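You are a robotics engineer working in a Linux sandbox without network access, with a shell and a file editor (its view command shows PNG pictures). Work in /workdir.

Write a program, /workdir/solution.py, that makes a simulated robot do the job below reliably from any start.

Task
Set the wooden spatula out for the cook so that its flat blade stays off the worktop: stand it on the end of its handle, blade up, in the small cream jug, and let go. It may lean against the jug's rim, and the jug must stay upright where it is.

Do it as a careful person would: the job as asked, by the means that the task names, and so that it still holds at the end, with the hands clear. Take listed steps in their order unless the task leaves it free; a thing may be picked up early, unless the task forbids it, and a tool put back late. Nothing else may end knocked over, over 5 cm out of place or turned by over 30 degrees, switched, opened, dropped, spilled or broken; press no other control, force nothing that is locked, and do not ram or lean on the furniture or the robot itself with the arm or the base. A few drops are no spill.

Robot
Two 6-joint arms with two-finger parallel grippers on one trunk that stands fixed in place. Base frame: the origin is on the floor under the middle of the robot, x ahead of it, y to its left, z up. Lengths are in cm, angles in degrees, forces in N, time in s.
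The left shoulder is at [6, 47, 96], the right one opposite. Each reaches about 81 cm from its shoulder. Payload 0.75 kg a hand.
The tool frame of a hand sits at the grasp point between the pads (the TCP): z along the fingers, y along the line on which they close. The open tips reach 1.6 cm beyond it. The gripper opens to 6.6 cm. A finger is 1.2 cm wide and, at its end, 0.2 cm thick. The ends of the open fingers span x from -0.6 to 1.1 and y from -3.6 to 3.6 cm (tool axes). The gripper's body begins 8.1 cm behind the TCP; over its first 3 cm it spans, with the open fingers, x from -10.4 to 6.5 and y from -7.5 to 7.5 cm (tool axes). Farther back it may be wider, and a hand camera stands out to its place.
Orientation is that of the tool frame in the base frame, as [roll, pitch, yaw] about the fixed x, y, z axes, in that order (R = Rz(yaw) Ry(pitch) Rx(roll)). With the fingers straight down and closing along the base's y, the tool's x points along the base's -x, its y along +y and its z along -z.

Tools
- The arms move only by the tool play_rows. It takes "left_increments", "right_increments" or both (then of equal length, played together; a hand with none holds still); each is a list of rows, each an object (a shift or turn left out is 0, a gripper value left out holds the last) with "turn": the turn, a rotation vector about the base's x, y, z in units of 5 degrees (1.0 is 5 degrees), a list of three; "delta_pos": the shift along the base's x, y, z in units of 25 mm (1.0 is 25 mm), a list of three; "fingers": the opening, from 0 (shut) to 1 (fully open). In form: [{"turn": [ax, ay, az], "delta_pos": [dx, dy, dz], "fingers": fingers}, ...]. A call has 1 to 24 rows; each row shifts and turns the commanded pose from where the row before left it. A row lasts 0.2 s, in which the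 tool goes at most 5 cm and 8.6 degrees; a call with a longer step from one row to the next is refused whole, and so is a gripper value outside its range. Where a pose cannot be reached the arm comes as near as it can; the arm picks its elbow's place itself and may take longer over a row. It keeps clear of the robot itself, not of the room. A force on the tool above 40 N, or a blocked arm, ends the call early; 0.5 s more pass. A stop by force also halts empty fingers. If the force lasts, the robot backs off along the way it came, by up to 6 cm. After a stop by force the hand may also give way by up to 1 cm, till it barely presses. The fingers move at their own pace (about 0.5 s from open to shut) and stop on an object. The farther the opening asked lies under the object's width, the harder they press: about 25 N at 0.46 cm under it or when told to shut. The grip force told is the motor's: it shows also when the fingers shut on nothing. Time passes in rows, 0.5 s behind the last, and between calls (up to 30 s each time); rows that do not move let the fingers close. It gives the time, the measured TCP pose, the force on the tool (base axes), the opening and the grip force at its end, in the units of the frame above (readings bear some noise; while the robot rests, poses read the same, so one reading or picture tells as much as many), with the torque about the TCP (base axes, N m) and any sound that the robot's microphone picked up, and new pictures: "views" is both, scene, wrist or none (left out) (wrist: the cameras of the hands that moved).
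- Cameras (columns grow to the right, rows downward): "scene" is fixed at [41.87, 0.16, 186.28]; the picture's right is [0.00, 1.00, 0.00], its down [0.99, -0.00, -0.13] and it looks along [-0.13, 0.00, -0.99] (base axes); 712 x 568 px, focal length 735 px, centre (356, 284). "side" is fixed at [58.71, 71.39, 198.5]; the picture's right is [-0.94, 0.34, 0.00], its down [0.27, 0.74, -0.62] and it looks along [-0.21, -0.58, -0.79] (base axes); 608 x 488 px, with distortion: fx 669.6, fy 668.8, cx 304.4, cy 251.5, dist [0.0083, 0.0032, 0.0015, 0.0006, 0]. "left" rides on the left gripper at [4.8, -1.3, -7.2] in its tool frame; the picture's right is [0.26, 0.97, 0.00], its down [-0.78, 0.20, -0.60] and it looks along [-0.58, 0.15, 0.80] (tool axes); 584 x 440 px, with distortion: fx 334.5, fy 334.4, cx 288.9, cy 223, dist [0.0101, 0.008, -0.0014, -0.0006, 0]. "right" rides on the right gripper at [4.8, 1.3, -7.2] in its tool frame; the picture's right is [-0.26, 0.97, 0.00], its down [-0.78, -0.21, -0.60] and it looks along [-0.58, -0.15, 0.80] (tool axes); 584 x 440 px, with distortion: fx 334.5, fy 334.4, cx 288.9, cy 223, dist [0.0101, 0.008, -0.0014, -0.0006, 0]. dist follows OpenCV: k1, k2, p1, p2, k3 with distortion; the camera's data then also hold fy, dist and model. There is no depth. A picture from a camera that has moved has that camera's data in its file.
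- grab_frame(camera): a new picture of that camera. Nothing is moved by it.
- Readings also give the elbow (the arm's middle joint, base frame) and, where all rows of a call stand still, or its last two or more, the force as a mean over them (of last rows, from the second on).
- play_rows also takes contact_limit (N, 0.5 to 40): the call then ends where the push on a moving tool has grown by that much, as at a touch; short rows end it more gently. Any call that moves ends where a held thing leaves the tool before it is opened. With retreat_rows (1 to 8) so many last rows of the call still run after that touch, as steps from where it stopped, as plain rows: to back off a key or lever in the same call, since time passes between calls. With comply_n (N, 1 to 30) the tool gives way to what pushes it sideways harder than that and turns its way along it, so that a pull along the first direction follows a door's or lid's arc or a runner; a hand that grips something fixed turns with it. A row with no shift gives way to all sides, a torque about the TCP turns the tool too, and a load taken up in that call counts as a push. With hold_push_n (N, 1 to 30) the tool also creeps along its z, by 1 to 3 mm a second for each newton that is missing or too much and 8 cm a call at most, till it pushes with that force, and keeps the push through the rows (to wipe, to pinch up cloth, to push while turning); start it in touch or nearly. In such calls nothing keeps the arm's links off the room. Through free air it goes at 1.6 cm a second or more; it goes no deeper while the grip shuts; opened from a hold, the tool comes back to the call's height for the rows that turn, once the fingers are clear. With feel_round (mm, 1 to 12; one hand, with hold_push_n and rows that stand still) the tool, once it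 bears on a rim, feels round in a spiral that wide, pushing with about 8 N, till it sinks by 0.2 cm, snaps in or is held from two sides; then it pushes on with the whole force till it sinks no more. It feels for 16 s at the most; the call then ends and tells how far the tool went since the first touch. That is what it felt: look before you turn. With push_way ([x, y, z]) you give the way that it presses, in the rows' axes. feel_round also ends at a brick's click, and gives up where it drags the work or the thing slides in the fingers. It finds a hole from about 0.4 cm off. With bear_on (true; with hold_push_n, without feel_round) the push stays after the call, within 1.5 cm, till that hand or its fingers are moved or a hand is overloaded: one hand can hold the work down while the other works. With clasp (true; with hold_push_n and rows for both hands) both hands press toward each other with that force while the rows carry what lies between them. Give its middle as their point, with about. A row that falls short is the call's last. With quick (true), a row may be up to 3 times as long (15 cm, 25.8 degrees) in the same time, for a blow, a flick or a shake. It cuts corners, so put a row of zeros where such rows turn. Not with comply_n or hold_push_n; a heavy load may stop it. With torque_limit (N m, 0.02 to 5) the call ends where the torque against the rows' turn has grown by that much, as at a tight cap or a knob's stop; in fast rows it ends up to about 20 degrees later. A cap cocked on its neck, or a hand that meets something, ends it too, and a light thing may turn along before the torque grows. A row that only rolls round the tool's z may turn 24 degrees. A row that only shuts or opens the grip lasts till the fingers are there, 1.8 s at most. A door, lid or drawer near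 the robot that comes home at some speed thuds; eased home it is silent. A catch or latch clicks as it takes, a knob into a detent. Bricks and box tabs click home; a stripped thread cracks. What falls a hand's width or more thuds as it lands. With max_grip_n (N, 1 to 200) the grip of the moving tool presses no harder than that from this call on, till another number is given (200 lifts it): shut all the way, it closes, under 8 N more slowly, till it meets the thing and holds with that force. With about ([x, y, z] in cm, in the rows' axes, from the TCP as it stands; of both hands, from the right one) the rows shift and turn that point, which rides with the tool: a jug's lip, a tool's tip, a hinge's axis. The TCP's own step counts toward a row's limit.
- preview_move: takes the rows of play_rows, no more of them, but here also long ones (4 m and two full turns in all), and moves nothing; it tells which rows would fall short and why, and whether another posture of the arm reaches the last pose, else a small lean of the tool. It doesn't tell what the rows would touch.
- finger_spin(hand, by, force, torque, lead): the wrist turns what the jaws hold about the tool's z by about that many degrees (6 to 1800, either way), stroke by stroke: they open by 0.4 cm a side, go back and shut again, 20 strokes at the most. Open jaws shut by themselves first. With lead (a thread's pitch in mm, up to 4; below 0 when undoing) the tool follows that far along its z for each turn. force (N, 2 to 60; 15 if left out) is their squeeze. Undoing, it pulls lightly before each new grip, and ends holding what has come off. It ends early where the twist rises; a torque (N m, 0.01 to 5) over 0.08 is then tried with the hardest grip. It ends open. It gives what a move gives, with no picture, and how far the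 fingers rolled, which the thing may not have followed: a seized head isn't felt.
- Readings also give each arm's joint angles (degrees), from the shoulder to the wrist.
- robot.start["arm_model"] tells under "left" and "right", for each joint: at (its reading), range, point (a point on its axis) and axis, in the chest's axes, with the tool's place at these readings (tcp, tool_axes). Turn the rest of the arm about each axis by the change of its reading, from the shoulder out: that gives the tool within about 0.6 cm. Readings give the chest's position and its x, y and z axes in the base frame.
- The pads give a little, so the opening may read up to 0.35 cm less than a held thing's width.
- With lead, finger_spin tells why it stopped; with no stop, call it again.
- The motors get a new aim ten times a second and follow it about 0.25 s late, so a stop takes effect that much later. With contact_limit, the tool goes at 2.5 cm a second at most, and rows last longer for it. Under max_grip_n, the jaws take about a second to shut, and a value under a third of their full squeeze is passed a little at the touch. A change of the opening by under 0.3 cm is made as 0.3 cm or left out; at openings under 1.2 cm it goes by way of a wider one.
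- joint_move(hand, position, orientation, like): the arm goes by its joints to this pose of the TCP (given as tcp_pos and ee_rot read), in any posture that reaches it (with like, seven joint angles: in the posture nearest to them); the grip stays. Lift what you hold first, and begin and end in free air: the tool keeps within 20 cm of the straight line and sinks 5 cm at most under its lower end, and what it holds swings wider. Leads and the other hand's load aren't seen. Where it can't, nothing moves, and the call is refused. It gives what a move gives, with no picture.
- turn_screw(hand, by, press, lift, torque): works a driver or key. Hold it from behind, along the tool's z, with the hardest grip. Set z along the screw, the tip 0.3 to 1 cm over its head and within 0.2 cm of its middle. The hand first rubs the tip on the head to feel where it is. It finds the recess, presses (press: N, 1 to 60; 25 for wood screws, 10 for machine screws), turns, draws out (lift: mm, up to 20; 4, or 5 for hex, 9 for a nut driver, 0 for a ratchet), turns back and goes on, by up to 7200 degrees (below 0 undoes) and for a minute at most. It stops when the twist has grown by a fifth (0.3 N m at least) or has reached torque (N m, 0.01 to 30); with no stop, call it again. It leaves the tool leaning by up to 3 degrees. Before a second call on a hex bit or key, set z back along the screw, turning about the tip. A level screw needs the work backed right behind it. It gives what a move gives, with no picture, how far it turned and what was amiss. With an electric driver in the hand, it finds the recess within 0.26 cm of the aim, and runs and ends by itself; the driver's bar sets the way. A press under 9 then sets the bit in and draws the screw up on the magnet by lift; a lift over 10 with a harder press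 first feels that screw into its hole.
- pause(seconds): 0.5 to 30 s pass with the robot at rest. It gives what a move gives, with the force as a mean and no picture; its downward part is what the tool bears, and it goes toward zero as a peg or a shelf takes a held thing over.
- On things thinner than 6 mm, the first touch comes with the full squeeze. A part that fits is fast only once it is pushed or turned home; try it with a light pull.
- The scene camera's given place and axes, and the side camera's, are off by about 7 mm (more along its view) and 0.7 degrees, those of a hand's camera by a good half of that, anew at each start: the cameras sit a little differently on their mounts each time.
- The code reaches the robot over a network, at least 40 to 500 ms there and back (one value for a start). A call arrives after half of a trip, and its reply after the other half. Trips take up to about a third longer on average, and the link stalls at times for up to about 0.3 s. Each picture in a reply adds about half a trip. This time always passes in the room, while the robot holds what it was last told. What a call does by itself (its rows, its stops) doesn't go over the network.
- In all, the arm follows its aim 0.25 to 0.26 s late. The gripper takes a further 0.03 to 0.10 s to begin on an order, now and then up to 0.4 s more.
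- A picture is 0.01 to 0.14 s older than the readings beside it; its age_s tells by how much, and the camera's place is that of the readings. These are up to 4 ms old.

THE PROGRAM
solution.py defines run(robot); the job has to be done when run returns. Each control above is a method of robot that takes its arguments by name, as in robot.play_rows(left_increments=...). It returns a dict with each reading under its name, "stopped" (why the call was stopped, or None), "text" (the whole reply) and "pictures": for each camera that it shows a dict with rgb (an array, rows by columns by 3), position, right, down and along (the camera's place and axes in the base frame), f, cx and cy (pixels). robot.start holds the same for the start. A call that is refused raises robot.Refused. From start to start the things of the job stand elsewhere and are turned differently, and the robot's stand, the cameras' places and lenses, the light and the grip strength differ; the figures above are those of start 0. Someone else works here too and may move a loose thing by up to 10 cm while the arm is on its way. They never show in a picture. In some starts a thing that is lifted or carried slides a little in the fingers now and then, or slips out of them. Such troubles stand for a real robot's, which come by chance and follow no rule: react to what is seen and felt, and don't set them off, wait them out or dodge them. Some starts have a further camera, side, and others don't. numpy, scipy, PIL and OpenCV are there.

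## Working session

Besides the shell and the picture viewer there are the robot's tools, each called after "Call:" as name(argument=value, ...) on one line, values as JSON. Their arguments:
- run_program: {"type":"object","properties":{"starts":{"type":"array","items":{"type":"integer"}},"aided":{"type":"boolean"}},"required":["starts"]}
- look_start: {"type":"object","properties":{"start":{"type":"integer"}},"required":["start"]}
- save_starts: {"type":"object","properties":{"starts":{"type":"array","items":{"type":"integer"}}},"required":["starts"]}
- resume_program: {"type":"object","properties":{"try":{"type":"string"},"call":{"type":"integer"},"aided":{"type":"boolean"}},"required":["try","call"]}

Start 0 reads:
t: 0.0
left_tcp_pos: [25.95, 13.04, 111.71]
left_ee_rot: [179.4, -0.3, 180.0]
left_wrist_force: [0.1, -0.7, 0.4]
left_moment: [-0.06, -0.03, -0.01]
left_finger_gap: 6.61
left_finger_force: 0.2
left_joint angles: [59.6, 8.7, 0.0, 67.9, 0.0, 104.1, 59.5]
left_elbow: [11.29, 38.0, 124.78]
right_tcp_pos: [26.58, -11.61, 111.72]
right_ee_rot: [-179.4, -0.3, -179.9]
right_wrist_force: [1.1, 0.3, 1.1]
right_moment: [-0.07, 0.06, 0.0]
right_finger_gap: 6.61
right_finger_force: 0.0
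right_joint angles: [59.8, 12.2, 0.0, 63.0, 0.0, 105.4, 59.7]
right_elbow: [12.1, -36.5, 124.1]
chest position: [-0.01, 0.0, 95.99]
chest axes: [[1.0, -0.0002, 0.0], [0.0002, 1.0, 0.0], [0.0, 0.0, 1.0]]
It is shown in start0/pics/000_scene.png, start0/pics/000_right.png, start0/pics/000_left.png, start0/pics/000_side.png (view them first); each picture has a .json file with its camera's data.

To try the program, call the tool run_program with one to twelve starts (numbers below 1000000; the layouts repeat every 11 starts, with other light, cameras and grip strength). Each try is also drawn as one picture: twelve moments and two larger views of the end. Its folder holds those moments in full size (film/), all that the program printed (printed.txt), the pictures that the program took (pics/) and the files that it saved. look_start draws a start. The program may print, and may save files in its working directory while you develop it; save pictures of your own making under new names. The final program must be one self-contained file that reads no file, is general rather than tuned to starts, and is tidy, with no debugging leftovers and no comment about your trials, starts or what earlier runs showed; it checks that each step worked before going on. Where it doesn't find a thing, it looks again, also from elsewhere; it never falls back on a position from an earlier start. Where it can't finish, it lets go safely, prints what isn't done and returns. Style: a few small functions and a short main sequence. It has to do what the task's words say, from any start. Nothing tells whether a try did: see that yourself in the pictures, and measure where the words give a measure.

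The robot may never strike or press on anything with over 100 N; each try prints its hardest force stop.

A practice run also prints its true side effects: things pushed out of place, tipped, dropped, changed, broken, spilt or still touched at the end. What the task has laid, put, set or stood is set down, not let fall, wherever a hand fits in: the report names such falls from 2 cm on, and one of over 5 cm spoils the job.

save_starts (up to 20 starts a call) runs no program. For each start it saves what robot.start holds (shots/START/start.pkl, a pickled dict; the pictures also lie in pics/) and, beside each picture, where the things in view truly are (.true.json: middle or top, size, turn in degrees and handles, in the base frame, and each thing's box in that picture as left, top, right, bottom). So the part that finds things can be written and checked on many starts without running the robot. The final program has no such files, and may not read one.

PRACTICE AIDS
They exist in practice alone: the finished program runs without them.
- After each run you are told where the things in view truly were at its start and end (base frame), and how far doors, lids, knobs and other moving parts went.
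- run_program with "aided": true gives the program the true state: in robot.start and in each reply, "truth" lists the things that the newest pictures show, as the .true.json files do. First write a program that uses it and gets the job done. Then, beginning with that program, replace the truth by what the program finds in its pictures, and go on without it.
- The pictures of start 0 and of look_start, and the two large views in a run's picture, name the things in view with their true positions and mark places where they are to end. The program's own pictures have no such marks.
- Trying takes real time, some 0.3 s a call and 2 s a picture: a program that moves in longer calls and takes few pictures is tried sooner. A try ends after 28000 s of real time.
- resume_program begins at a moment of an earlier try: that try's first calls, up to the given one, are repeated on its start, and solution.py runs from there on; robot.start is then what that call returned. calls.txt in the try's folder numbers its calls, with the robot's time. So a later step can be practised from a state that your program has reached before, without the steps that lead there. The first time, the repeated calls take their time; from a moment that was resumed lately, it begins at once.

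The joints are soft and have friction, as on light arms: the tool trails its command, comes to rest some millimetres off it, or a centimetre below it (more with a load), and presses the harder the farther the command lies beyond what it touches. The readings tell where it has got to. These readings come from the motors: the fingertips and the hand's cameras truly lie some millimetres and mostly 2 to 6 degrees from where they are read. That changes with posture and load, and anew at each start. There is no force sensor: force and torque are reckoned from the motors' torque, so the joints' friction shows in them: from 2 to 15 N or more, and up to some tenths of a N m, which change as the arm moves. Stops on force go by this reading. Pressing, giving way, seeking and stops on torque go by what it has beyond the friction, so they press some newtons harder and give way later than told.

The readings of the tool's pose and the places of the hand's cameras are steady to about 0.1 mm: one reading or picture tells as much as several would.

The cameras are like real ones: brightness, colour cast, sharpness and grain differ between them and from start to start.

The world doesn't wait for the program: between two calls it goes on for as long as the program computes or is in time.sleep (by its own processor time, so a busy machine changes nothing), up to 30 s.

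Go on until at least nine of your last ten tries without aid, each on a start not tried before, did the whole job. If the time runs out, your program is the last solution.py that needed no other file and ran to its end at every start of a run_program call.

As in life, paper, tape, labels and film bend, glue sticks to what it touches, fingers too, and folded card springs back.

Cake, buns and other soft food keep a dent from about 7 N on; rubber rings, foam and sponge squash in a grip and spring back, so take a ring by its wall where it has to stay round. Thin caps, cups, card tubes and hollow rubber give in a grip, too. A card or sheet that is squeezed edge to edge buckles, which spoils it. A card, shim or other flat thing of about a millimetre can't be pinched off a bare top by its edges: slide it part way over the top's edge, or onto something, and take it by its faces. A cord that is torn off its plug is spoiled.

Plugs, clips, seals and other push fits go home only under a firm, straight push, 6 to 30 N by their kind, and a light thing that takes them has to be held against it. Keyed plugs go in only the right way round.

```bash
cd /workdir; ls -laR . | head -60; cat start0/pics/*.json; nproc; free -g; python3 -c "import cv2, scipy, numpy; print(cv2.__version__, scipy.__version__, numpy.__version__)"; pip list 2>/dev/null
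```

```text
.:
total 16
drwxr-xr-x  4 agent agent 4096 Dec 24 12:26 .
drwxr-xr-x 22 root  root  4096 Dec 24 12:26 ..
drwxr-xr-x  2 agent agent 4096 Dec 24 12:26 pics
drwxr-xr-x  3 agent agent 4096 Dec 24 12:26 start0

./pics:
total 8
drwxr-xr-x 2 agent agent 4096 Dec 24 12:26 .
drwxr-xr-x 4 agent agent 4096 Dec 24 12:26 ..

./start0:
total 12
drwxr-xr-x 3 agent agent 4096 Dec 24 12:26 .
drwxr-xr-x 4 agent agent 4096 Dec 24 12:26 ..
drwxr-xr-x 2 agent agent 4096 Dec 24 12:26 pics

./start0/pics:
total 1548
drwxr-xr-x 2 agent agent   4096 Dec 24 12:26 .
drwxr-xr-x 3 agent agent   4096 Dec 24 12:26 ..
-rw-r--r-- 1 agent agent    274 Jan  1  1970 000_left.json
-rw-r--r-- 1 agent agent 354132 Jan  1  1970 000_left.png
-rw-r--r-- 1 agent agent    277 Jan  1  1970 000_right.json
-rw-r--r-- 1 agent agent 323540 Jan  1  1970 000_right.png
-rw-r--r-- 1 agent agent    189 Jan  1  1970 000_scene.json
-rw-r--r-- 1 agent agent 445015 Jan  1  1970 000_scene.png
-rw-r--r-- 1 agent agent    270 Jan  1  1970 000_side.json
-rw-r--r-- 1 agent agent 432544 Jan  1  1970 000_side.png
{"position": [21.26, 11.66, 118.73], "right": [-0.2538, 0.9671, 0.0116], "down": [0.7801, 0.1976, 0.5937], "along": [0.5719, 0.1597, -0.8046], "f": 334.5, "cx": 288.9, "cy": 223.0, "fy": 334.4, "dist": [0.0101, 0.008, -0.0014, -0.0006, 0], "model": "radial", "age_s": 0.096}{"position": [21.83, -10.26, 118.93], "right": [0.2562, 0.9665, -0.0112], "down": [0.7793, -0.1997, 0.5941], "along": [0.5719, -0.1609, -0.8044], "f": 334.5, "cx": 288.9, "cy": 223.0, "fy": 334.4, "dist": [0.0101, 0.008, -0.0014, -0.0006, 0], "model": "radial", "age_s": 0.099}{"position": [41.87, 0.16, 186.28], "right": [0.0027, 1.0, 0.0], "down": [0.9914, -0.0027, -0.1308], "along": [-0.1308, 0.0004, -0.9914], "f": 735.4, "cx": 356.0, "cy": 284.0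, "age_s": 0.1}{"position": [58.71, 71.39, 198.5], "right": [-0.94, 0.3413, 0.0], "down": [0.2684, 0.7392, -0.6177], "along": [-0.2108, -0.5806, -0.7864], "f": 669.6, "cx": 304.4, "cy": 251.5, "fy": 668.8, "dist": [0.0083, 0.0032, 0.0015, 0.0006, 0], "model": "radial", "age_s": 0.103}2
               total        used        free      shared  buff/cache   available
Mem:               3           0           3           0           0           3
Swap:              0           0           0
4.12.0 1.16.1 2.3.5
```

View /workdir/start0/pics/000_scene.png

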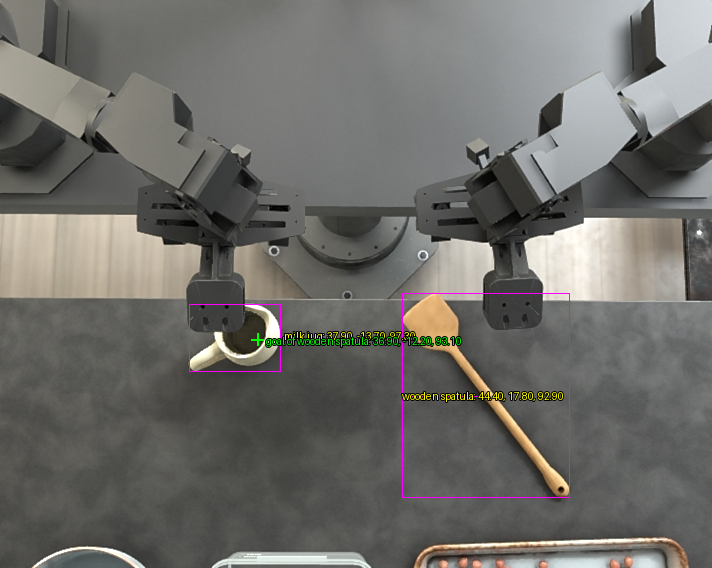

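View /workdir/start0/pics/000_side.png

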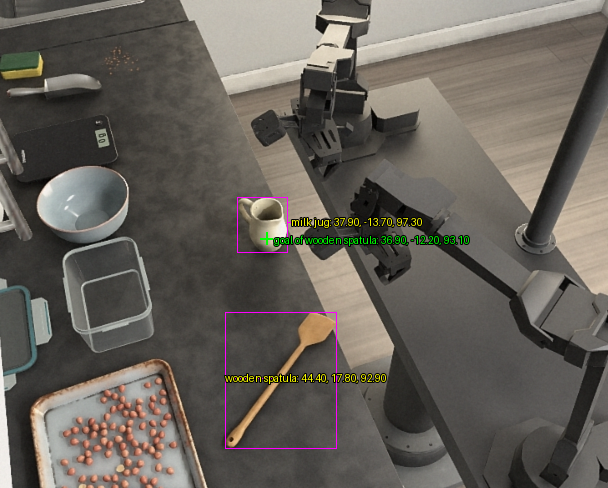

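View /workdir/start0/pics/000_left.png

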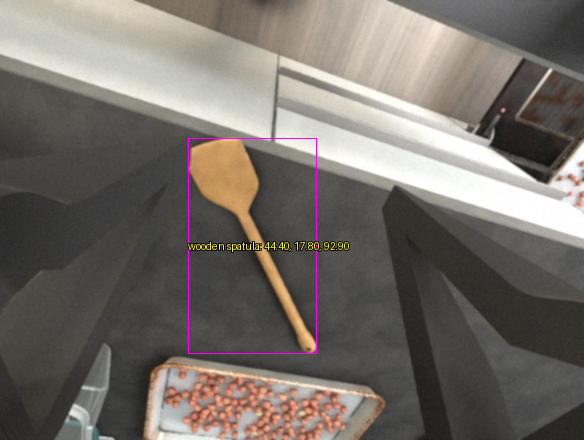

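View /workdir/start0/pics/000_right.png

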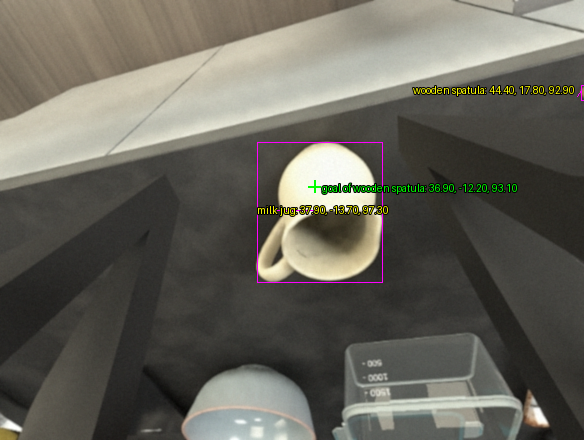

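Call:
save_starts(starts=[0,1,2,3,4,5,6,7,8,9,10,11,12,13,14,15,16,17,18,19])

```text
shots/0: start.pkl, pics/000_scene.true.json, pics/000_right.true.json, pics/000_left.true.json, pics/000_side.true.json
shots/1: start.pkl, pics/000_scene.true.json, pics/000_right.true.json, pics/000_left.true.json, pics/000_side.true.json
shots/2: start.pkl, pics/000_scene.true.json, pics/000_right.true.json, pics/000_left.true.json, pics/000_side.true.json
shots/3: start.pkl, pics/000_scene.true.json, pics/000_right.true.json, pics/000_left.true.json, pics/000_side.true.json
shots/4: start.pkl, pics/000_scene.true.json, pics/000_right.true.json, pics/000_left.true.json, pics/000_side.true.json
shots/5: start.pkl, pics/000_scene.true.json, pics/000_right.true.json, pics/000_left.true.json, pics/000_side.true.json
shots/6: start.pkl, pics/000_scene.true.json, pics/000_right.true.json, pics/000_left.true.json, pics/000_side.true.json
shots/7: start.pkl, pics/000_scene.true.json, pics/000_right.true.json, pics/000_left.true.json, pics/000_side.true.json
shots/8: start.pkl, pics/000_scene.true.json, pics/000_right.true.json, pics/000_left.true.json, pics/000_side.true.json
shots/9: start.pkl, pics/000_scene.true.json, pics/000_right.true.json, pics/000_left.true.json, pics/000_side.true.json
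shots/10: start.pkl, pics/000_scene.true.json, pics/000_right.true.json, pics/000_left.true.json, pics/000_side.true.json
shots/11: start.pkl, pics/000_scene.true.json, pics/000_right.true.json, pics/000_left.true.json, pics/000_side.true.json
shots/12: start.pkl, pics/000_scene.true.json, pics/000_right.true.json, pics/000_left.true.json, pics/000_side.true.json
shots/13: start.pkl, pics/000_scene.true.json, pics/000_right.true.json, pics/000_left.true.json, pics/000_side.true.json
shots/14: start.pkl, pics/000_scene.true.json, pics/000_right.true.json, pics/000_left.true.json, pics/000_side.true.json
shots/15: start.pkl, pics/000_scene.true.json, pics/000_right.true.json, pics/000_left.true.json, pics/000_side.true.json
shots/16: start.pkl, pics/000_scene.true.json, pics/000_right.true.json, pics/000_left.true.json, pics/000_side.true.json
shots/17: start.pkl, pics/000_scene.true.json, pics/000_right.true.json, pics/000_left.true.json, pics/000_side.true.json
shots/18: start.pkl, pics/000_scene.true.json, pics/000_right.true.json, pics/000_left.true.json, pics/000_side.true.json
shots/19: start.pkl, pics/000_scene.true.json, pics/000_right.true.json, pics/000_left.true.json, pics/000_side.true.json
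```

```bash
cd /workdir; ls shots/0 shots/0/pics shots/1/pics; cat shots/0/pics/*.true.json; python3 -c "
import pickle,pprint
d=pickle.load(open('shots/0/start.pkl','rb'))
for k,v in d.items():
    if k=='pictures':
        for c,p in v.items(): print(c,{a:(b if a!='rgb' else b.shape) for a,b in p.items()})
    else: print(k,':'); pprint.pprint(v,width=200)
"
```

```text
shots/0:
pics
start.pkl

shots/0/pics:
000_left.json
000_left.png
000_left.true.json
000_right.json
000_right.png
000_right.true.json
000_scene.json
000_scene.png
000_scene.true.json
000_side.json
000_side.png
000_side.true.json

shots/1/pics:
000_left.json
000_left.png
000_left.true.json
000_right.json
000_right.png
000_right.true.json
000_scene.json
000_scene.png
000_scene.true.json
000_side.json
000_side.png
000_side.true.json
{"time_s": 0.0, "things": [{"name": "wooden spatula", "centre": [44.4, 17.8, 92.9], "size": [29.7, 5.7, 1.1], "yaw": -143.0, "tilt": 0, "foot_top_z": [92.3, 93.4], "handles": [[49.3, 21.5, 92.9]], "box": [188, 138, 316, 353]}, {"name": "milk jug", "top": [36.9, -12.2, 93.1], "size": [4.1, 4.1], "yaw": -57.0}, {"name": "milk jug", "centre": [37.9, -13.7, 97.3], "size": [11.5, 7.5, 10.0], "yaw": -57.0, "tilt": 0, "foot_top_z": [92.3, 102.3], "handles": [[40.8, -18.2, 98.7]]}]}{"time_s": 0.0, "things": [{"name": "wooden spatula", "centre": [44.4, 17.8, 92.9], "size": [29.7, 5.7, 1.1], "yaw": -143.0, "tilt": 0, "foot_top_z": [92.3, 93.4], "handles": [[49.3, 21.5, 92.9]], "box": [581, 85, 586, 100]}, {"name": "milk jug", "top": [36.9, -12.2, 93.1], "size": [4.1, 4.1], "yaw": -57.0}, {"name": "milk jug", "centre": [37.9, -13.7, 97.3], "size": [11.5, 7.5, 10.0], "yaw": -57.0, "tilt": 0, "foot_top_z": [92.3, 102.3], "handles": [[40.8, -18.2, 98.7]], "box": [257, 142, 382, 282]}]}{"time_s":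 0.0, "things": [{"name": "wooden spatula", "centre": [44.4, 17.8, 92.9], "size": [29.7, 5.7, 1.1], "yaw": -143.0, "tilt": 0, "foot_top_z": [92.3, 93.4], "handles": [[49.3, 21.5, 92.9]], "box": [402, 293, 569, 497]}, {"name": "milk jug", "top": [36.9, -12.2, 93.1], "size": [4.1, 4.1], "yaw": -57.0}, {"name": "milk jug", "centre": [37.9, -13.7, 97.3], "size": [11.5, 7.5, 10.0], "yaw": -57.0, "tilt": 0, "foot_top_z": [92.3, 102.3], "handles": [[40.8, -18.2, 98.7]], "box": [189, 304, 280, 371]}]}{"time_s": 0.0, "things": [{"name": "wooden spatula", "centre": [44.4, 17.8, 92.9], "size": [29.7, 5.7, 1.1], "yaw": -143.0, "tilt": 0, "foot_top_z": [92.3, 93.4], "handles": [[49.3, 21.5, 92.9]], "box": [225, 312, 336, 448]}, {"name": "milk jug", "top": [36.9, -12.2, 93.1], "size": [4.1, 4.1], "yaw": -57.0}, {"name": "milk jug", "centre": [37.9, -13.7, 97.3], "size": [11.5, 7.5, 10.0], "yaw": -57.0, "tilt": 0, "foot_top_z": [92.3, 102.3], "handles": [[40.8, -18.2, 98.7]], "box": [237, 197, 287, 252]}]}stopped :
None
text :
('t: 0.0\n'
 'left_tcp_pos: [25.95, 13.04, 111.71]\n'
 'left_ee_rot: [179.4, -0.3, 180.0]\n'
 'left_wrist_force: [0.1, -0.7, 0.4]\n'
 'left_moment: [-0.06, -0.03, -0.01]\n'
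 'left_finger_gap: 6.61\n'
 'left_finger_force: 0.2\n'
 'left_joint angles: [59.6, 8.7, 0.0, 67.9, 0.0, 104.1, 59.5]\n'
 'left_elbow: [11.29, 38.0, 124.78]\n'
 'right_tcp_pos: [26.58, -11.61, 111.72]\n'
 'right_ee_rot: [-179.4, -0.3, -179.9]\n'
 'right_wrist_force: [1.1, 0.3, 1.1]\n'
 'right_moment: [-0.07, 0.06, 0.0]\n'
 'right_finger_gap: 6.61\n'
 'right_finger_force: 0.0\n'
 'right_joint angles: [59.8, 12.2, 0.0, 63.0, 0.0, 105.4, 59.7]\n'
 'right_elbow: [12.1, -36.5, 124.1]\n'
 'chest position: [-0.01, 0.0, 95.99]\n'
 'chest axes: [[1.0, -0.0002, 0.0], [0.0002, 1.0, 0.0], [0.0, 0.0, 1.0]]')
t :
0.0
left_tcp_pos :
[25.95, 13.04, 111.71]
left_ee_rot :
[179.4, -0.3, 180.0]
left_wrist_force :
[0.1, -0.7, 0.4]
left_moment :
[-0.06, -0.03, -0.01]
left_finger_gap :
6.61
left_finger_force :
0.2
left_joint angles :
[59.6, 8.7, 0.0, 67.9, 0.0, 104.1, 59.5]
left_elbow :
[11.29, 38.0, 124.78]
right_tcp_pos :
[26.58, -11.61, 111.72]
right_ee_rot :
[-179.4, -0.3, -179.9]
right_wrist_force :
[1.1, 0.3, 1.1]
right_moment :
[-0.07, 0.06, 0.0]
right_finger_gap :
6.61
right_finger_force :
0.0
right_joint angles :
[59.8, 12.2, 0.0, 63.0, 0.0, 105.4, 59.7]
right_elbow :
[12.1, -36.5, 124.1]
chest position :
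[-0.01, 0.0, 95.99]
chest axes :
[[1.0, -0.0002, 0.0], [0.0002, 1.0, 0.0], [0.0, 0.0, 1.0]]
scene {'position': array([4.1870e+01, 1.6000e-01, 1.8628e+02]), 'right': array([0.0027, 1.    , 0.    ]), 'down': array([ 0.9914, -0.0027, -0.1308]), 'along': array([-1.308e-01,  4.000e-04, -9.914e-01]), 'f': 735.4, 'cx': 356.0, 'cy': 284.0, 'age_s': 0.1, 'rgb': (568, 712, 3)}
right {'position': array([ 21.83, -10.26, 118.93]), 'right': array([ 0.2562,  0.9665, -0.0112]), 'down': array([ 0.7793, -0.1997,  0.5941]), 'along': array([ 0.5719, -0.1609, -0.8044]), 'f': 334.5, 'cx': 288.9, 'cy': 223.0, 'fy': 334.4, 'dist': array([ 0.0101,  0.008 , -0.0014, -0.0006,  0.    ]), 'model': 'radial', 'age_s': 0.099, 'rgb': (440, 584, 3)}
left {'position': array([ 21.26,  11.66, 118.73]), 'right': array([-0.2538,  0.9671,  0.0116]), 'down': array([0.7801, 0.1976, 0.5937]), 'along': array([ 0.5719,  0.1597, -0.8046]), 'f': 334.5, 'cx': 288.9, 'cy': 223.0, 'fy': 334.4, 'dist': array([ 0.0101,  0.008 , -0.0014, -0.0006,  0.    ]), 'model': 'radial', 'age_s': 0.096, 'rgb': (440, 584, 3)}
side {'position': array([ 58.71,  71.39, 198.5 ]), 'right': array([-0.94  ,  0.3413,  0.    ]), 'down': array([ 0.2684,  0.7392, -0.6177]), 'along': array([-0.2108, -0.5806, -0.7864]), 'f': 669.6, 'cx': 304.4, 'cy': 251.5, 'fy': 668.8, 'dist': array([0.0083, 0.0032, 0.0015, 0.0006, 0.    ]), 'model': 'radial', 'age_s': 0.103, 'rgb': (488, 608, 3)}
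arm_model :
{'left': {'at': [59.58, 8.72, 0.0, 67.93, 0.01, 104.07, 59.52],
          'axis': [[0.0, 0.0, -1.0], [0.8623, 0.5064, 0.0], [0.0, 0.0, 0.0], [0.8623, 0.5064, 0.0], [-0.4927, 0.839, -0.2309], [0.8623, 0.5063, -0.0002], [0.0066, -0.0108, 0.9999]],
          'point': [[6.0, 47.0, -4.8], [6.0, 47.0, 0.0], [6.0, 47.0, 0.0], [11.28, 38.0, 28.75], [21.14, 21.22, 33.37], [26.06, 12.83, 35.68], [25.99, 12.95, 25.2]],
          'range': [[-175.0, 175.0], [-104.0, 70.0], [0.0, 0.0], [2.0, 178.0], [-175.0, 175.0], [-105.0, 126.0], [-175.0, 175.0]],
          'slides': [False, False, False, False, False, False, False],
          'tcp': [25.94, 13.05, 15.71],
          'tool_axes': [[-1.0, 0.0003, 0.0058], [0.0003, 0.9999, 0.0108], [-0.0058, 0.0108, -0.9999]]},
 'right': {'at': [59.81, 12.21, 0.0, 63.03, 0.02, 105.42, 59.7],
           'axis': [[0.0, 0.0, 1.0], [-0.8644, 0.5028, 0.0], [0.0, 0.0, 0.0], [-0.8644, 0.5028, 0.0], [0.4863, 0.8359, 0.2548], [-0.8644, 0.5028, 0.0003], [-0.0061, -0.0098, -0.9999]],
           'point': [[6.0, -47.0, -4.81], [6.0, -47.0, 0.0], [6.0, -47.0, 0.0], [12.12, -36.48, 28.06], [21.84, -19.77, 33.16], [26.7, -11.41, 35.71], [26.64, -11.51, 25.23]],
           'range': [[-175.0, 175.0], [-104.0, 70.0], [0.0, 0.0], [2.0, 178.0], [-175.0, 175.0], [-105.0, 126.0], [-175.0, 175.0]],
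           'slides': [False, False, False, False, False, False, False],
           'tcp': [26.59, -11.61, 15.73],
           'tool_axes': [[-1.0, -0.0013, 0.0053], [-0.0014, 1.0, -0.0098], [-0.0053, -0.0098, -0.9999]]}}
```

```bash
cd /workdir; cat > summ.py <<'E'
import pickle,json,glob,sys,numpy as np
from PIL import Image
ss=sorted(int(p.split('/')[1]) for p in glob.glob('shots/*'))
for s in ss:
    d=pickle.load(open(f'shots/{s}/start.pkl','rb'))
    th={}
    for f in glob.glob(f'shots/{s}/pics/*.true.json'):
        for t in json.load(open(f))['things']:
            th[(t['name'],'top' in t)]=t
    print(s,list(d['pictures']),d['left_tcp_pos'],d['right_tcp_pos'],d['chest position'],d['pictures']['scene']['position'],d['pictures']['scene']['rgb'].shape)
    for k,t in th.items(): print('    ',{a:b for a,b in t.items() if a!='box'})
E
python3 summ.py
cat > mont.py <<'E'
import sys,pickle,numpy as np,cv2
cam=sys.argv[1]; ss=[int(a) for a in sys.argv[3:]]
ims=[]
for s in ss:
    d=pickle.load(open(f'shots/{s}/start.pkl','rb'))
    if cam not in d['pictures']: continue
    im=cv2.resize(d['pictures'][cam]['rgb'][:,:,::-1],(500,400),interpolation=cv2.INTER_AREA).copy()
    cv2.putText(im,str(s),(5,25),0,0.9,(0,255,255),2); ims.append(im)
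while len(ims)%4: ims.append(np.zeros_like(ims[0]))
cv2.imwrite(sys.argv[2],np.vstack([np.hstack(ims[i:i+4]) for i in range(0,len(ims),4)]))
E
mkdir -p v; python3 mont.py scene v/m_scene.png 0 1 2 3 4 5 6 7 8 9 10 11;python3 mont.py side v/m_side.png 0 1 2 3 4 5 6 7 8 9 10 11 12 13 14 15
```

```text
0 ['scene', 'right', 'left', 'side'] [25.95, 13.04, 111.71] [26.58, -11.61, 111.72] [-0.01, 0.0, 95.99] [4.1870e+01 1.6000e-01 1.8628e+02] (568, 712, 3)
     {'name': 'wooden spatula', 'centre': [44.4, 17.8, 92.9], 'size': [29.7, 5.7, 1.1], 'yaw': -143.0, 'tilt': 0, 'foot_top_z': [92.3, 93.4], 'handles': [[49.3, 21.5, 92.9]]}
     {'name': 'milk jug', 'top': [36.9, -12.2, 93.1], 'size': [4.1, 4.1], 'yaw': -57.0}
     {'name': 'milk jug', 'centre': [37.9, -13.7, 97.3], 'size': [11.5, 7.5, 10.0], 'yaw': -57.0, 'tilt': 0, 'foot_top_z': [92.3, 102.3], 'handles': [[40.8, -18.2, 98.7]]}
1 ['scene', 'right', 'left', 'side'] [29.12, 20.18, 111.82] [28.52, -5.5, 111.69] [-0.01, -0.0, 96.01] [ 61.41   1.85 180.49] (568, 712, 3)
     {'name': 'wooden spatula', 'centre': [47.5, 19.1, 92.9], 'size': [29.7, 5.7, 1.1], 'yaw': 99.0, 'tilt': 0, 'foot_top_z': [92.3, 93.4], 'handles': [[48.5, 13.0, 92.9]]}
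     {'name': 'milk jug', 'top': [50.8, -6.3, 93.1], 'size': [4.1, 4.1], 'yaw': 137.0}
     {'name': 'milk jug', 'centre': [49.5, -5.1, 97.3], 'size': [11.5, 7.5, 10.0], 'yaw': 137.0, 'tilt': 0, 'foot_top_z': [92.3, 102.3], 'handles': [[45.5, -1.5, 98.7]]}
2 ['scene', 'right', 'left', 'side'] [31.24, 27.78, 116.38] [30.04, -47.04, 115.8] [-0.01, -0.0, 96.0] [ 18.67 -30.63 193.41] (568, 712, 3)
     {'name': 'wooden spatula', 'centre': [45.8, 24.6, 92.9], 'size': [29.7, 5.7, 1.1], 'yaw': 51.0, 'tilt': 0, 'foot_top_z': [92.3, 93.4], 'handles': [[41.9, 19.8, 92.9]]}
     {'name': 'milk jug', 'top': [39.0, -3.7, 93.1], 'size': [4.1, 4.1], 'yaw': 66.0}
     {'name': 'milk jug', 'centre': [39.7, -2.0, 97.3], 'size': [11.5, 7.5, 10.0], 'yaw': 66.0, 'tilt': 0, 'foot_top_z': [92.3, 102.3], 'handles': [[41.9, 2.8, 98.7]]}
     {'name': 'kitchen scale tare button', 'centre': [63.9, -49.3, 94.2], 'handles': [[63.9, -49.3, 94.4]], 'moves': 'slides', 'axis': [0.0, 0.0, -1.0], 'now': -0.0, 'shut_open': [0.0, 0.2]}
3 ['scene', 'right', 'left', 'side'] [28.61, 20.96, 116.22] [27.19, -10.1, 111.69] [-0.02, 0.01, 95.99] [ 34.45   3.86 179.93] (568, 712, 3)
     {'name': 'wooden spatula', 'centre': [45.4, 16.2, 92.9], 'size': [29.7, 5.7, 1.1], 'yaw': -166.0, 'tilt': 0, 'foot_top_z': [92.3, 93.4], 'handles': [[51.4, 17.6, 92.9]]}
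     {'name': 'milk jug', 'top': [45.0, -3.0, 93.1], 'size': [4.1, 4.1], 'yaw': 21.0}
     {'name': 'milk jug', 'centre': [46.7, -2.3, 97.3], 'size': [11.5, 7.5, 10.0], 'yaw': 21.0, 'tilt': 0, 'foot_top_z': [92.3, 102.3], 'handles': [[51.7, -0.4, 98.7]]}
4 ['scene', 'right', 'left', 'side'] [26.6, 11.59, 111.74] [26.67, -11.23, 111.76] [-0.0, -0.03, 95.99] [ 35.41   3.15 190.3 ] (568, 712, 3)
     {'name': 'wooden spatula', 'centre': [38.6, 20.9, 92.9], 'size': [29.7, 5.7, 1.1], 'yaw': -99.0, 'tilt': 0, 'foot_top_z': [92.3, 93.4], 'handles': [[39.6, 27.0, 92.9]]}
     {'name': 'milk jug', 'top': [48.6, -15.1, 93.1], 'size': [4.1, 4.1], 'yaw': 123.0}
     {'name': 'milk jug', 'centre': [47.6, -13.6, 97.3], 'size': [11.5, 7.5, 10.0], 'yaw': 123.0, 'tilt': 0, 'foot_top_z': [92.3, 102.3], 'handles': [[44.7, -9.1, 98.7]]}
     {'name': 'clear clip box', 'centre': [64.0, 2.3, 96.9], 'size': [19.7, 14.3, 9.2], 'yaw': -90.0, 'tilt': 0, 'foot_top_z': [92.3, 101.5]}
     {'name': 'grey-blue bowl', 'centre': [65.0, -20.7, 96.5], 'size': [18.0, 17.5, 8.3], 'yaw': -90.0, 'tilt': 0, 'foot_top_z': [92.3, 100.6]}
5 ['scene', 'right', 'left', 'side'] [28.36, 21.26, 111.83] [27.71, -8.68, 113.98] [0.01, 0.0, 95.98] [ 64.01 -21.36 216.24] (568, 712, 3)
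     {'name': 'wooden spatula', 'centre': [47.2, 27.3, 92.9], 'size': [29.7, 5.7, 1.1], 'yaw': -101.0, 'tilt': 0, 'foot_top_z': [92.3, 93.4], 'handles': [[48.4, 33.3, 92.9]]}
     {'name': 'milk jug', 'top': [51.1, -12.2, 93.1], 'size': [4.1, 4.1], 'yaw': 167.0}
     {'name': 'milk jug', 'centre': [49.3, -11.8, 97.3], 'size': [11.5, 7.5, 10.0], 'yaw': 167.0, 'tilt': 0, 'foot_top_z': [92.3, 102.3], 'handles': [[44.1, -10.6, 98.7]]}
6 ['scene', 'right', 'left', 'side'] [26.54, 11.79, 111.77] [26.62, -11.56, 111.73] [0.0, 0.0, 96.02] [ 49.76   9.07 178.01] (568, 712, 3)
     {'name': 'wooden spatula', 'centre': [39.9, 8.9, 92.9], 'size': [29.7, 5.7, 1.1], 'yaw': -102.0, 'tilt': 0, 'foot_top_z': [92.3, 93.4], 'handles': [[41.2, 14.9, 92.9]]}
     {'name': 'milk jug', 'top': [36.8, -13.0, 93.1], 'size': [4.1, 4.1], 'yaw': -95.0}
     {'name': 'milk jug', 'centre': [36.6, -14.8, 97.3], 'size': [11.5, 7.5, 10.0], 'yaw': -95.0, 'tilt': 0, 'foot_top_z': [92.3, 102.3], 'handles': [[36.2, -20.1, 98.7]]}
     {'name': 'clear clip box', 'centre': [69.0, -9.6, 96.9], 'size': [19.7, 14.3, 9.2], 'yaw': -90.0, 'tilt': 0, 'foot_top_z': [92.3, 101.5]}
7 ['scene', 'right', 'left', 'side'] [31.24, 16.71, 111.77] [27.96, -7.81, 111.68] [0.0, 0.01, 96.02] [ 23.24  23.17 179.77] (568, 712, 3)
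     {'name': 'wooden spatula', 'centre': [49.7, 18.5, 92.9], 'size': [29.7, 5.7, 1.1], 'yaw': 89.0, 'tilt': 0, 'foot_top_z': [92.3, 93.4], 'handles': [[49.6, 12.4, 92.9]]}
     {'name': 'milk jug', 'centre': [48.2, -5.5, 97.3], 'size': [11.5, 7.5, 10.0], 'yaw': -106.0, 'tilt': 0, 'foot_top_z': [92.3, 102.3], 'handles': [[46.7, -10.7, 98.7]]}
     {'name': 'clear clip box', 'centre': [70.7, 3.0, 96.9], 'size': [19.7, 14.3, 9.2], 'yaw': -90.0, 'tilt': 0, 'foot_top_z': [92.3, 101.5]}
8 ['scene', 'right', 'left', 'side'] [32.47, 26.44, 111.81] [28.29, -6.32, 111.65] [0.01, -0.0, 96.01] [ 42.52  -7.35 217.93] (568, 712, 3)
     {'name': 'wooden spatula', 'centre': [43.2, 25.6, 92.9], 'size': [29.7, 5.7, 1.1], 'yaw': 115.0, 'tilt': 0, 'foot_top_z': [92.3, 93.4], 'handles': [[45.8, 20.0, 92.9]]}
     {'name': 'milk jug', 'top': [47.1, -5.4, 93.1], 'size': [4.1, 4.1], 'yaw': 64.0}
     {'name': 'milk jug', 'centre': [47.9, -3.8, 97.3], 'size': [11.5, 7.5, 10.0], 'yaw': 64.0, 'tilt': 0, 'foot_top_z': [92.3, 102.3], 'handles': [[50.2, 1.0, 98.7]]}
     {'name': 'clear clip box', 'centre': [69.0, -1.8, 96.9], 'size': [19.7, 14.3, 9.2], 'yaw': -90.0, 'tilt': 0, 'foot_top_z': [92.3, 101.5]}
     {'name': 'small baking tray', 'centre': [73.5, 29.2, 93.5], 'size': [33.0, 24.0, 2.5], 'yaw': -88.0, 'tilt': 0, 'foot_top_z': [92.3, 94.8]}
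9 ['scene', 'right', 'left', 'side'] [27.41, 9.62, 111.7] [27.26, -9.89, 111.75] [-0.0, -0.01, 96.0] [ 64.69 -21.1  212.29] (568, 712, 3)
     {'name': 'wooden spatula', 'centre': [40.3, 13.4, 92.9], 'size': [29.7, 5.7, 1.1], 'yaw': -68.0, 'tilt': 0, 'foot_top_z': [92.3, 93.4], 'handles': [[38.0, 19.1, 92.9]]}
     {'name': 'milk jug', 'top': [48.0, -10.9, 93.1], 'size': [4.1, 4.1], 'yaw': -123.0}
     {'name': 'milk jug', 'centre': [47.0, -12.4, 97.3], 'size': [11.5, 7.5, 10.0], 'yaw': -123.0, 'tilt': 0, 'foot_top_z': [92.3, 102.3], 'handles': [[44.1, -16.9, 98.7]]}
     {'name': 'clear clip box', 'centre': [69.0, -7.3, 96.9], 'size': [19.7, 14.3, 9.2], 'yaw': -90.0, 'tilt': 0, 'foot_top_z': [92.3, 101.5]}
10 ['scene', 'right', 'left', 'side'] [34.72, 69.68, 110.22] [26.56, -11.68, 111.77] [0.02, -0.01, 96.0] [ 33.54  33.68 202.48] (568, 712, 3)
     {'name': 'wooden spatula', 'centre': [52.2, 12.1, 92.9], 'size': [29.7, 5.7, 1.1], 'yaw': -94.0, 'tilt': 0, 'foot_top_z': [92.3, 93.4], 'handles': [[52.6, 18.2, 92.9]]}
     {'name': 'milk jug', 'top': [40.4, -18.6, 93.1], 'size': [4.1, 4.1], 'yaw': 142.0}
     {'name': 'milk jug', 'centre': [39.0, -17.5, 97.3], 'size': [11.5, 7.5, 10.0], 'yaw': 142.0, 'tilt': 0, 'foot_top_z': [92.3, 102.3], 'handles': [[34.7, -14.2, 98.7]]}
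     {'name': 'hob three zone key', 'centre': [43.9, 96.0, 92.9], 'handles': [[43.9, 96.0, 93.1]], 'moves': 'slides', 'axis': [0.0, 0.0, -1.0], 'now': -0.0, 'shut_open': [0.0, 0.2]}
     {'name': 'hob two zone key', 'centre': [43.9, 100.0, 92.9], 'handles': [[43.9, 100.0, 93.1]], 'moves': 'slides', 'axis': [0.0, 0.0, -1.0], 'now': -0.0, 'shut_open': [0.0, 0.2]}
     {'name': 'oven function knob', 'centre': [33.9, 83.7, 74.9], 'handles': [[33.1, 83.7, 74.9]], 'moves': 'turns', 'axis': [1.0, 0.0, 0.0], 'pivot': [35.0, 83.7, 74.9], 'now': 135.0, 'shut_open': [0.0, 315.0]}
     {'name': 'hob one zone key', 'centre': [43.9, 104.0, 92.9], 'handles': [[43.9, 104.0, 93.1]], 'moves': 'slides', 'axis': [0.0, 0.0, -1.0], 'now': -0.0, 'shut_open': [0.0, 0.2]}
11 ['scene', 'right', 'left', 'side'] [25.91, 13.18, 111.72] [27.96, -7.79, 111.64] [0.01, -0.02, 96.0] [ 11.7   41.24 214.01] (568, 712, 3)
     {'name': 'wooden spatula', 'centre': [44.4, 17.8, 92.9], 'size': [29.7, 5.7, 1.1], 'yaw': -142.0, 'tilt': 0, 'foot_top_z': [92.3, 93.4], 'handles': [[49.3, 21.5, 92.9]]}
     {'name': 'milk jug', 'centre': [37.9, -13.7, 97.3], 'size': [11.5, 7.5, 10.0], 'yaw': -57.0, 'tilt': 0, 'foot_top_z': [92.3, 102.3], 'handles': [[40.8, -18.2, 98.7]]}
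     {'name': 'clear clip box', 'centre': [69.0, -6.2, 96.9], 'size': [19.7, 14.3, 9.2], 'yaw': -90.0, 'tilt': 0, 'foot_top_z': [92.3, 101.5]}
12 ['scene', 'right', 'left', 'side'] [29.98, 18.82, 111.79] [27.14, -10.26, 111.74] [0.01, 0.0, 96.0] [ 38.24  39.22 216.5 ] (568, 712, 3)
     {'name': 'wooden spatula', 'centre': [47.5, 19.1, 92.9], 'size': [29.7, 5.7, 1.1], 'yaw': 99.0, 'tilt': 0, 'foot_top_z': [92.3, 93.4], 'handles': [[48.5, 13.0, 92.9]]}
     {'name': 'milk jug', 'top': [50.8, -6.3, 93.1], 'size': [4.1, 4.1], 'yaw': 137.0}
     {'name': 'milk jug', 'centre': [49.5, -5.1, 97.3], 'size': [11.5, 7.5, 10.0], 'yaw': 137.0, 'tilt': 0, 'foot_top_z': [92.3, 102.3], 'handles': [[45.5, -1.5, 98.7]]}
     {'name': 'clear clip box', 'centre': [69.0, 7.1, 96.9], 'size': [19.7, 14.3, 9.2], 'yaw': -90.0, 'tilt': 0, 'foot_top_z': [92.3, 101.5]}
13 ['scene', 'right', 'left', 'side'] [28.94, 20.35, 111.81] [30.06, -47.06, 115.79] [0.01, 0.0, 95.99] [ 75.89 -16.06 226.99] (568, 712, 3)
     {'name': 'wooden spatula', 'centre': [45.8, 24.6, 92.9], 'size': [29.7, 5.7, 1.1], 'yaw': 51.0, 'tilt': 0, 'foot_top_z': [92.3, 93.4], 'handles': [[41.9, 19.8, 92.9]]}
     {'name': 'milk jug', 'top': [39.0, -3.7, 93.1], 'size': [4.1, 4.1], 'yaw': 66.0}
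     {'name': 'milk jug', 'centre': [39.7, -2.0, 97.3], 'size': [11.5, 7.5, 10.0], 'yaw': 66.0, 'tilt': 0, 'foot_top_z': [92.3, 102.3], 'handles': [[41.9, 2.8, 98.7]]}
     {'name': 'kitchen scale tare button', 'centre': [63.9, -49.3, 94.2], 'handles': [[63.9, -49.3, 94.4]], 'moves': 'slides', 'axis': [0.0, 0.0, -1.0], 'now': -0.0, 'shut_open': [0.0, 0.2]}
14 ['scene', 'right', 'left', 'side'] [30.79, 17.58, 111.74] [28.59, -5.1, 111.61] [0.0, -0.0, 96.01] [ 23.7    3.03 178.9 ] (568, 712, 3)
     {'name': 'wooden spatula', 'centre': [45.4, 16.2, 92.9], 'size': [29.7, 5.7, 1.1], 'yaw': -166.0, 'tilt': 0, 'foot_top_z': [92.3, 93.4], 'handles': [[51.4, 17.7, 92.9]]}
     {'name': 'milk jug', 'top': [45.0, -3.0, 93.1], 'size': [4.1, 4.1], 'yaw': 22.0}
     {'name': 'milk jug', 'centre': [46.7, -2.3, 97.3], 'size': [11.5, 7.5, 10.0], 'yaw': 22.0, 'tilt': 0, 'foot_top_z': [92.3, 102.3], 'handles': [[51.7, -0.4, 98.7]]}
     {'name': 'clear clip box', 'centre': [69.0, 14.9, 96.9], 'size': [19.7, 14.3, 9.2], 'yaw': -90.0, 'tilt': 0, 'foot_top_z': [92.3, 101.5]}
     {'name': 'grey-blue bowl', 'centre': [70.0, -8.1, 96.5], 'size': [18.0, 17.5, 8.3], 'yaw': -90.0, 'tilt': 0, 'foot_top_z': [92.3, 100.6]}
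15 ['scene', 'right', 'left', 'side'] [27.01, 10.62, 111.71] [28.07, -7.22, 111.7] [-0.0, 0.01, 96.0] [ 26.78  -0.22 189.85] (568, 712, 3)
     {'name': 'wooden spatula', 'centre': [38.6, 20.9, 92.9], 'size': [29.7, 5.7, 1.1], 'yaw': -99.0, 'tilt': 0, 'foot_top_z': [92.3, 93.4], 'handles': [[39.6, 27.0, 92.9]]}
     {'name': 'milk jug', 'top': [48.6, -15.1, 93.1], 'size': [4.1, 4.1], 'yaw': 123.0}
     {'name': 'milk jug', 'centre': [47.6, -13.6, 97.3], 'size': [11.5, 7.5, 10.0], 'yaw': 123.0, 'tilt': 0, 'foot_top_z': [92.3, 102.3], 'handles': [[44.7, -9.1, 98.7]]}
     {'name': 'clear clip box', 'centre': [64.0, 2.3, 96.9], 'size': [19.7, 14.3, 9.2], 'yaw': -90.0, 'tilt': 0, 'foot_top_z': [92.3, 101.5]}
     {'name': 'grey-blue bowl', 'centre': [65.0, -20.7, 96.5], 'size': [18.0, 17.5, 8.3], 'yaw': -90.0, 'tilt': 0, 'foot_top_z': [92.3, 100.6]}
16 ['scene', 'right', 'left', 'side'] [31.02, 17.12, 111.8] [27.48, -9.4, 111.65] [0.01, -0.01, 96.01] [ 71.13  38.2  216.96] (568, 712, 3)
     {'name': 'wooden spatula', 'centre': [47.2, 27.3, 92.9], 'size': [29.7, 5.7, 1.1], 'yaw': -101.0, 'tilt': 0, 'foot_top_z': [92.3, 93.4], 'handles': [[48.4, 33.3, 92.9]]}
     {'name': 'milk jug', 'top': [51.1, -12.2, 93.1], 'size': [4.1, 4.1], 'yaw': 167.0}
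     {'name': 'milk jug', 'centre': [49.3, -11.8, 97.3], 'size': [11.5, 7.5, 10.0], 'yaw': 167.0, 'tilt': 0, 'foot_top_z': [92.3, 102.3], 'handles': [[44.1, -10.6, 98.7]]}
17 ['scene', 'right', 'left', 'side'] [27.01, 10.73, 111.71] [31.22, -16.87, 111.74] [-0.02, -0.0, 96.0] [ 52.82 -12.45 174.53] (568, 712, 3)
     {'name': 'wooden spatula', 'centre': [39.9, 8.9, 92.9], 'size': [29.7, 5.7, 1.1], 'yaw': -102.0, 'tilt': 0, 'foot_top_z': [92.3, 93.4], 'handles': [[41.2, 14.9, 92.9]]}
     {'name': 'milk jug', 'top': [36.8, -13.0, 93.1], 'size': [4.1, 4.1], 'yaw': -95.0}
     {'name': 'milk jug', 'centre': [36.6, -14.8, 97.3], 'size': [11.5, 7.5, 10.0], 'yaw': -95.0, 'tilt': 0, 'foot_top_z': [92.3, 102.3], 'handles': [[36.2, -20.1, 98.7]]}
     {'name': 'clear clip box', 'centre': [69.0, -9.6, 96.9], 'size': [19.7, 14.3, 9.2], 'yaw': -90.0, 'tilt': 0, 'foot_top_z': [92.3, 101.5]}
     {'name': 'grey-blue bowl', 'centre': [70.0, -32.6, 96.5], 'size': [18.0, 17.5, 8.3], 'yaw': -90.0, 'tilt': 0, 'foot_top_z': [92.3, 100.6]}
18 ['scene', 'right', 'left', 'side'] [25.9, 13.13, 114.55] [27.42, -9.53, 111.7] [-0.0, 0.01, 95.98] [ 36.62  30.72 179.23] (568, 712, 3)
     {'name': 'wooden spatula', 'centre': [49.7, 18.5, 92.9], 'size': [29.7, 5.7, 1.1], 'yaw': 89.0, 'tilt': 0, 'foot_top_z': [92.3, 93.4], 'handles': [[49.6, 12.4, 92.9]]}
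     {'name': 'milk jug', 'top': [48.7, -3.8, 93.1], 'size': [4.1, 4.1], 'yaw': -106.0}
     {'name': 'milk jug', 'centre': [48.2, -5.6, 97.3], 'size': [11.5, 7.5, 10.0], 'yaw': -106.0, 'tilt': 0, 'foot_top_z': [92.3, 102.3], 'handles': [[46.7, -10.7, 98.7]]}
19 ['scene', 'right', 'left', 'side'] [30.43, 18.15, 114.52] [28.47, -5.62, 111.67] [-0.02, 0.0, 95.99] [ 35.17  40.25 180.93] (568, 712, 3)
     {'name': 'wooden spatula', 'centre': [43.2, 25.6, 92.9], 'size': [29.7, 5.7, 1.1], 'yaw': 115.0, 'tilt': 0, 'foot_top_z': [92.3, 93.4], 'handles': [[45.8, 20.0, 92.9]]}
     {'name': 'milk jug', 'centre': [47.9, -3.8, 97.3], 'size': [11.5, 7.5, 10.0], 'yaw': 64.0, 'tilt': 0, 'foot_top_z': [92.3, 102.3], 'handles': [[50.2, 1.0, 98.7]]}
     {'name': 'clear clip box', 'centre': [69.0, -1.8, 96.9], 'size': [19.7, 14.3, 9.2], 'yaw': -90.0, 'tilt': 0, 'foot_top_z': [92.3, 101.5]}
```

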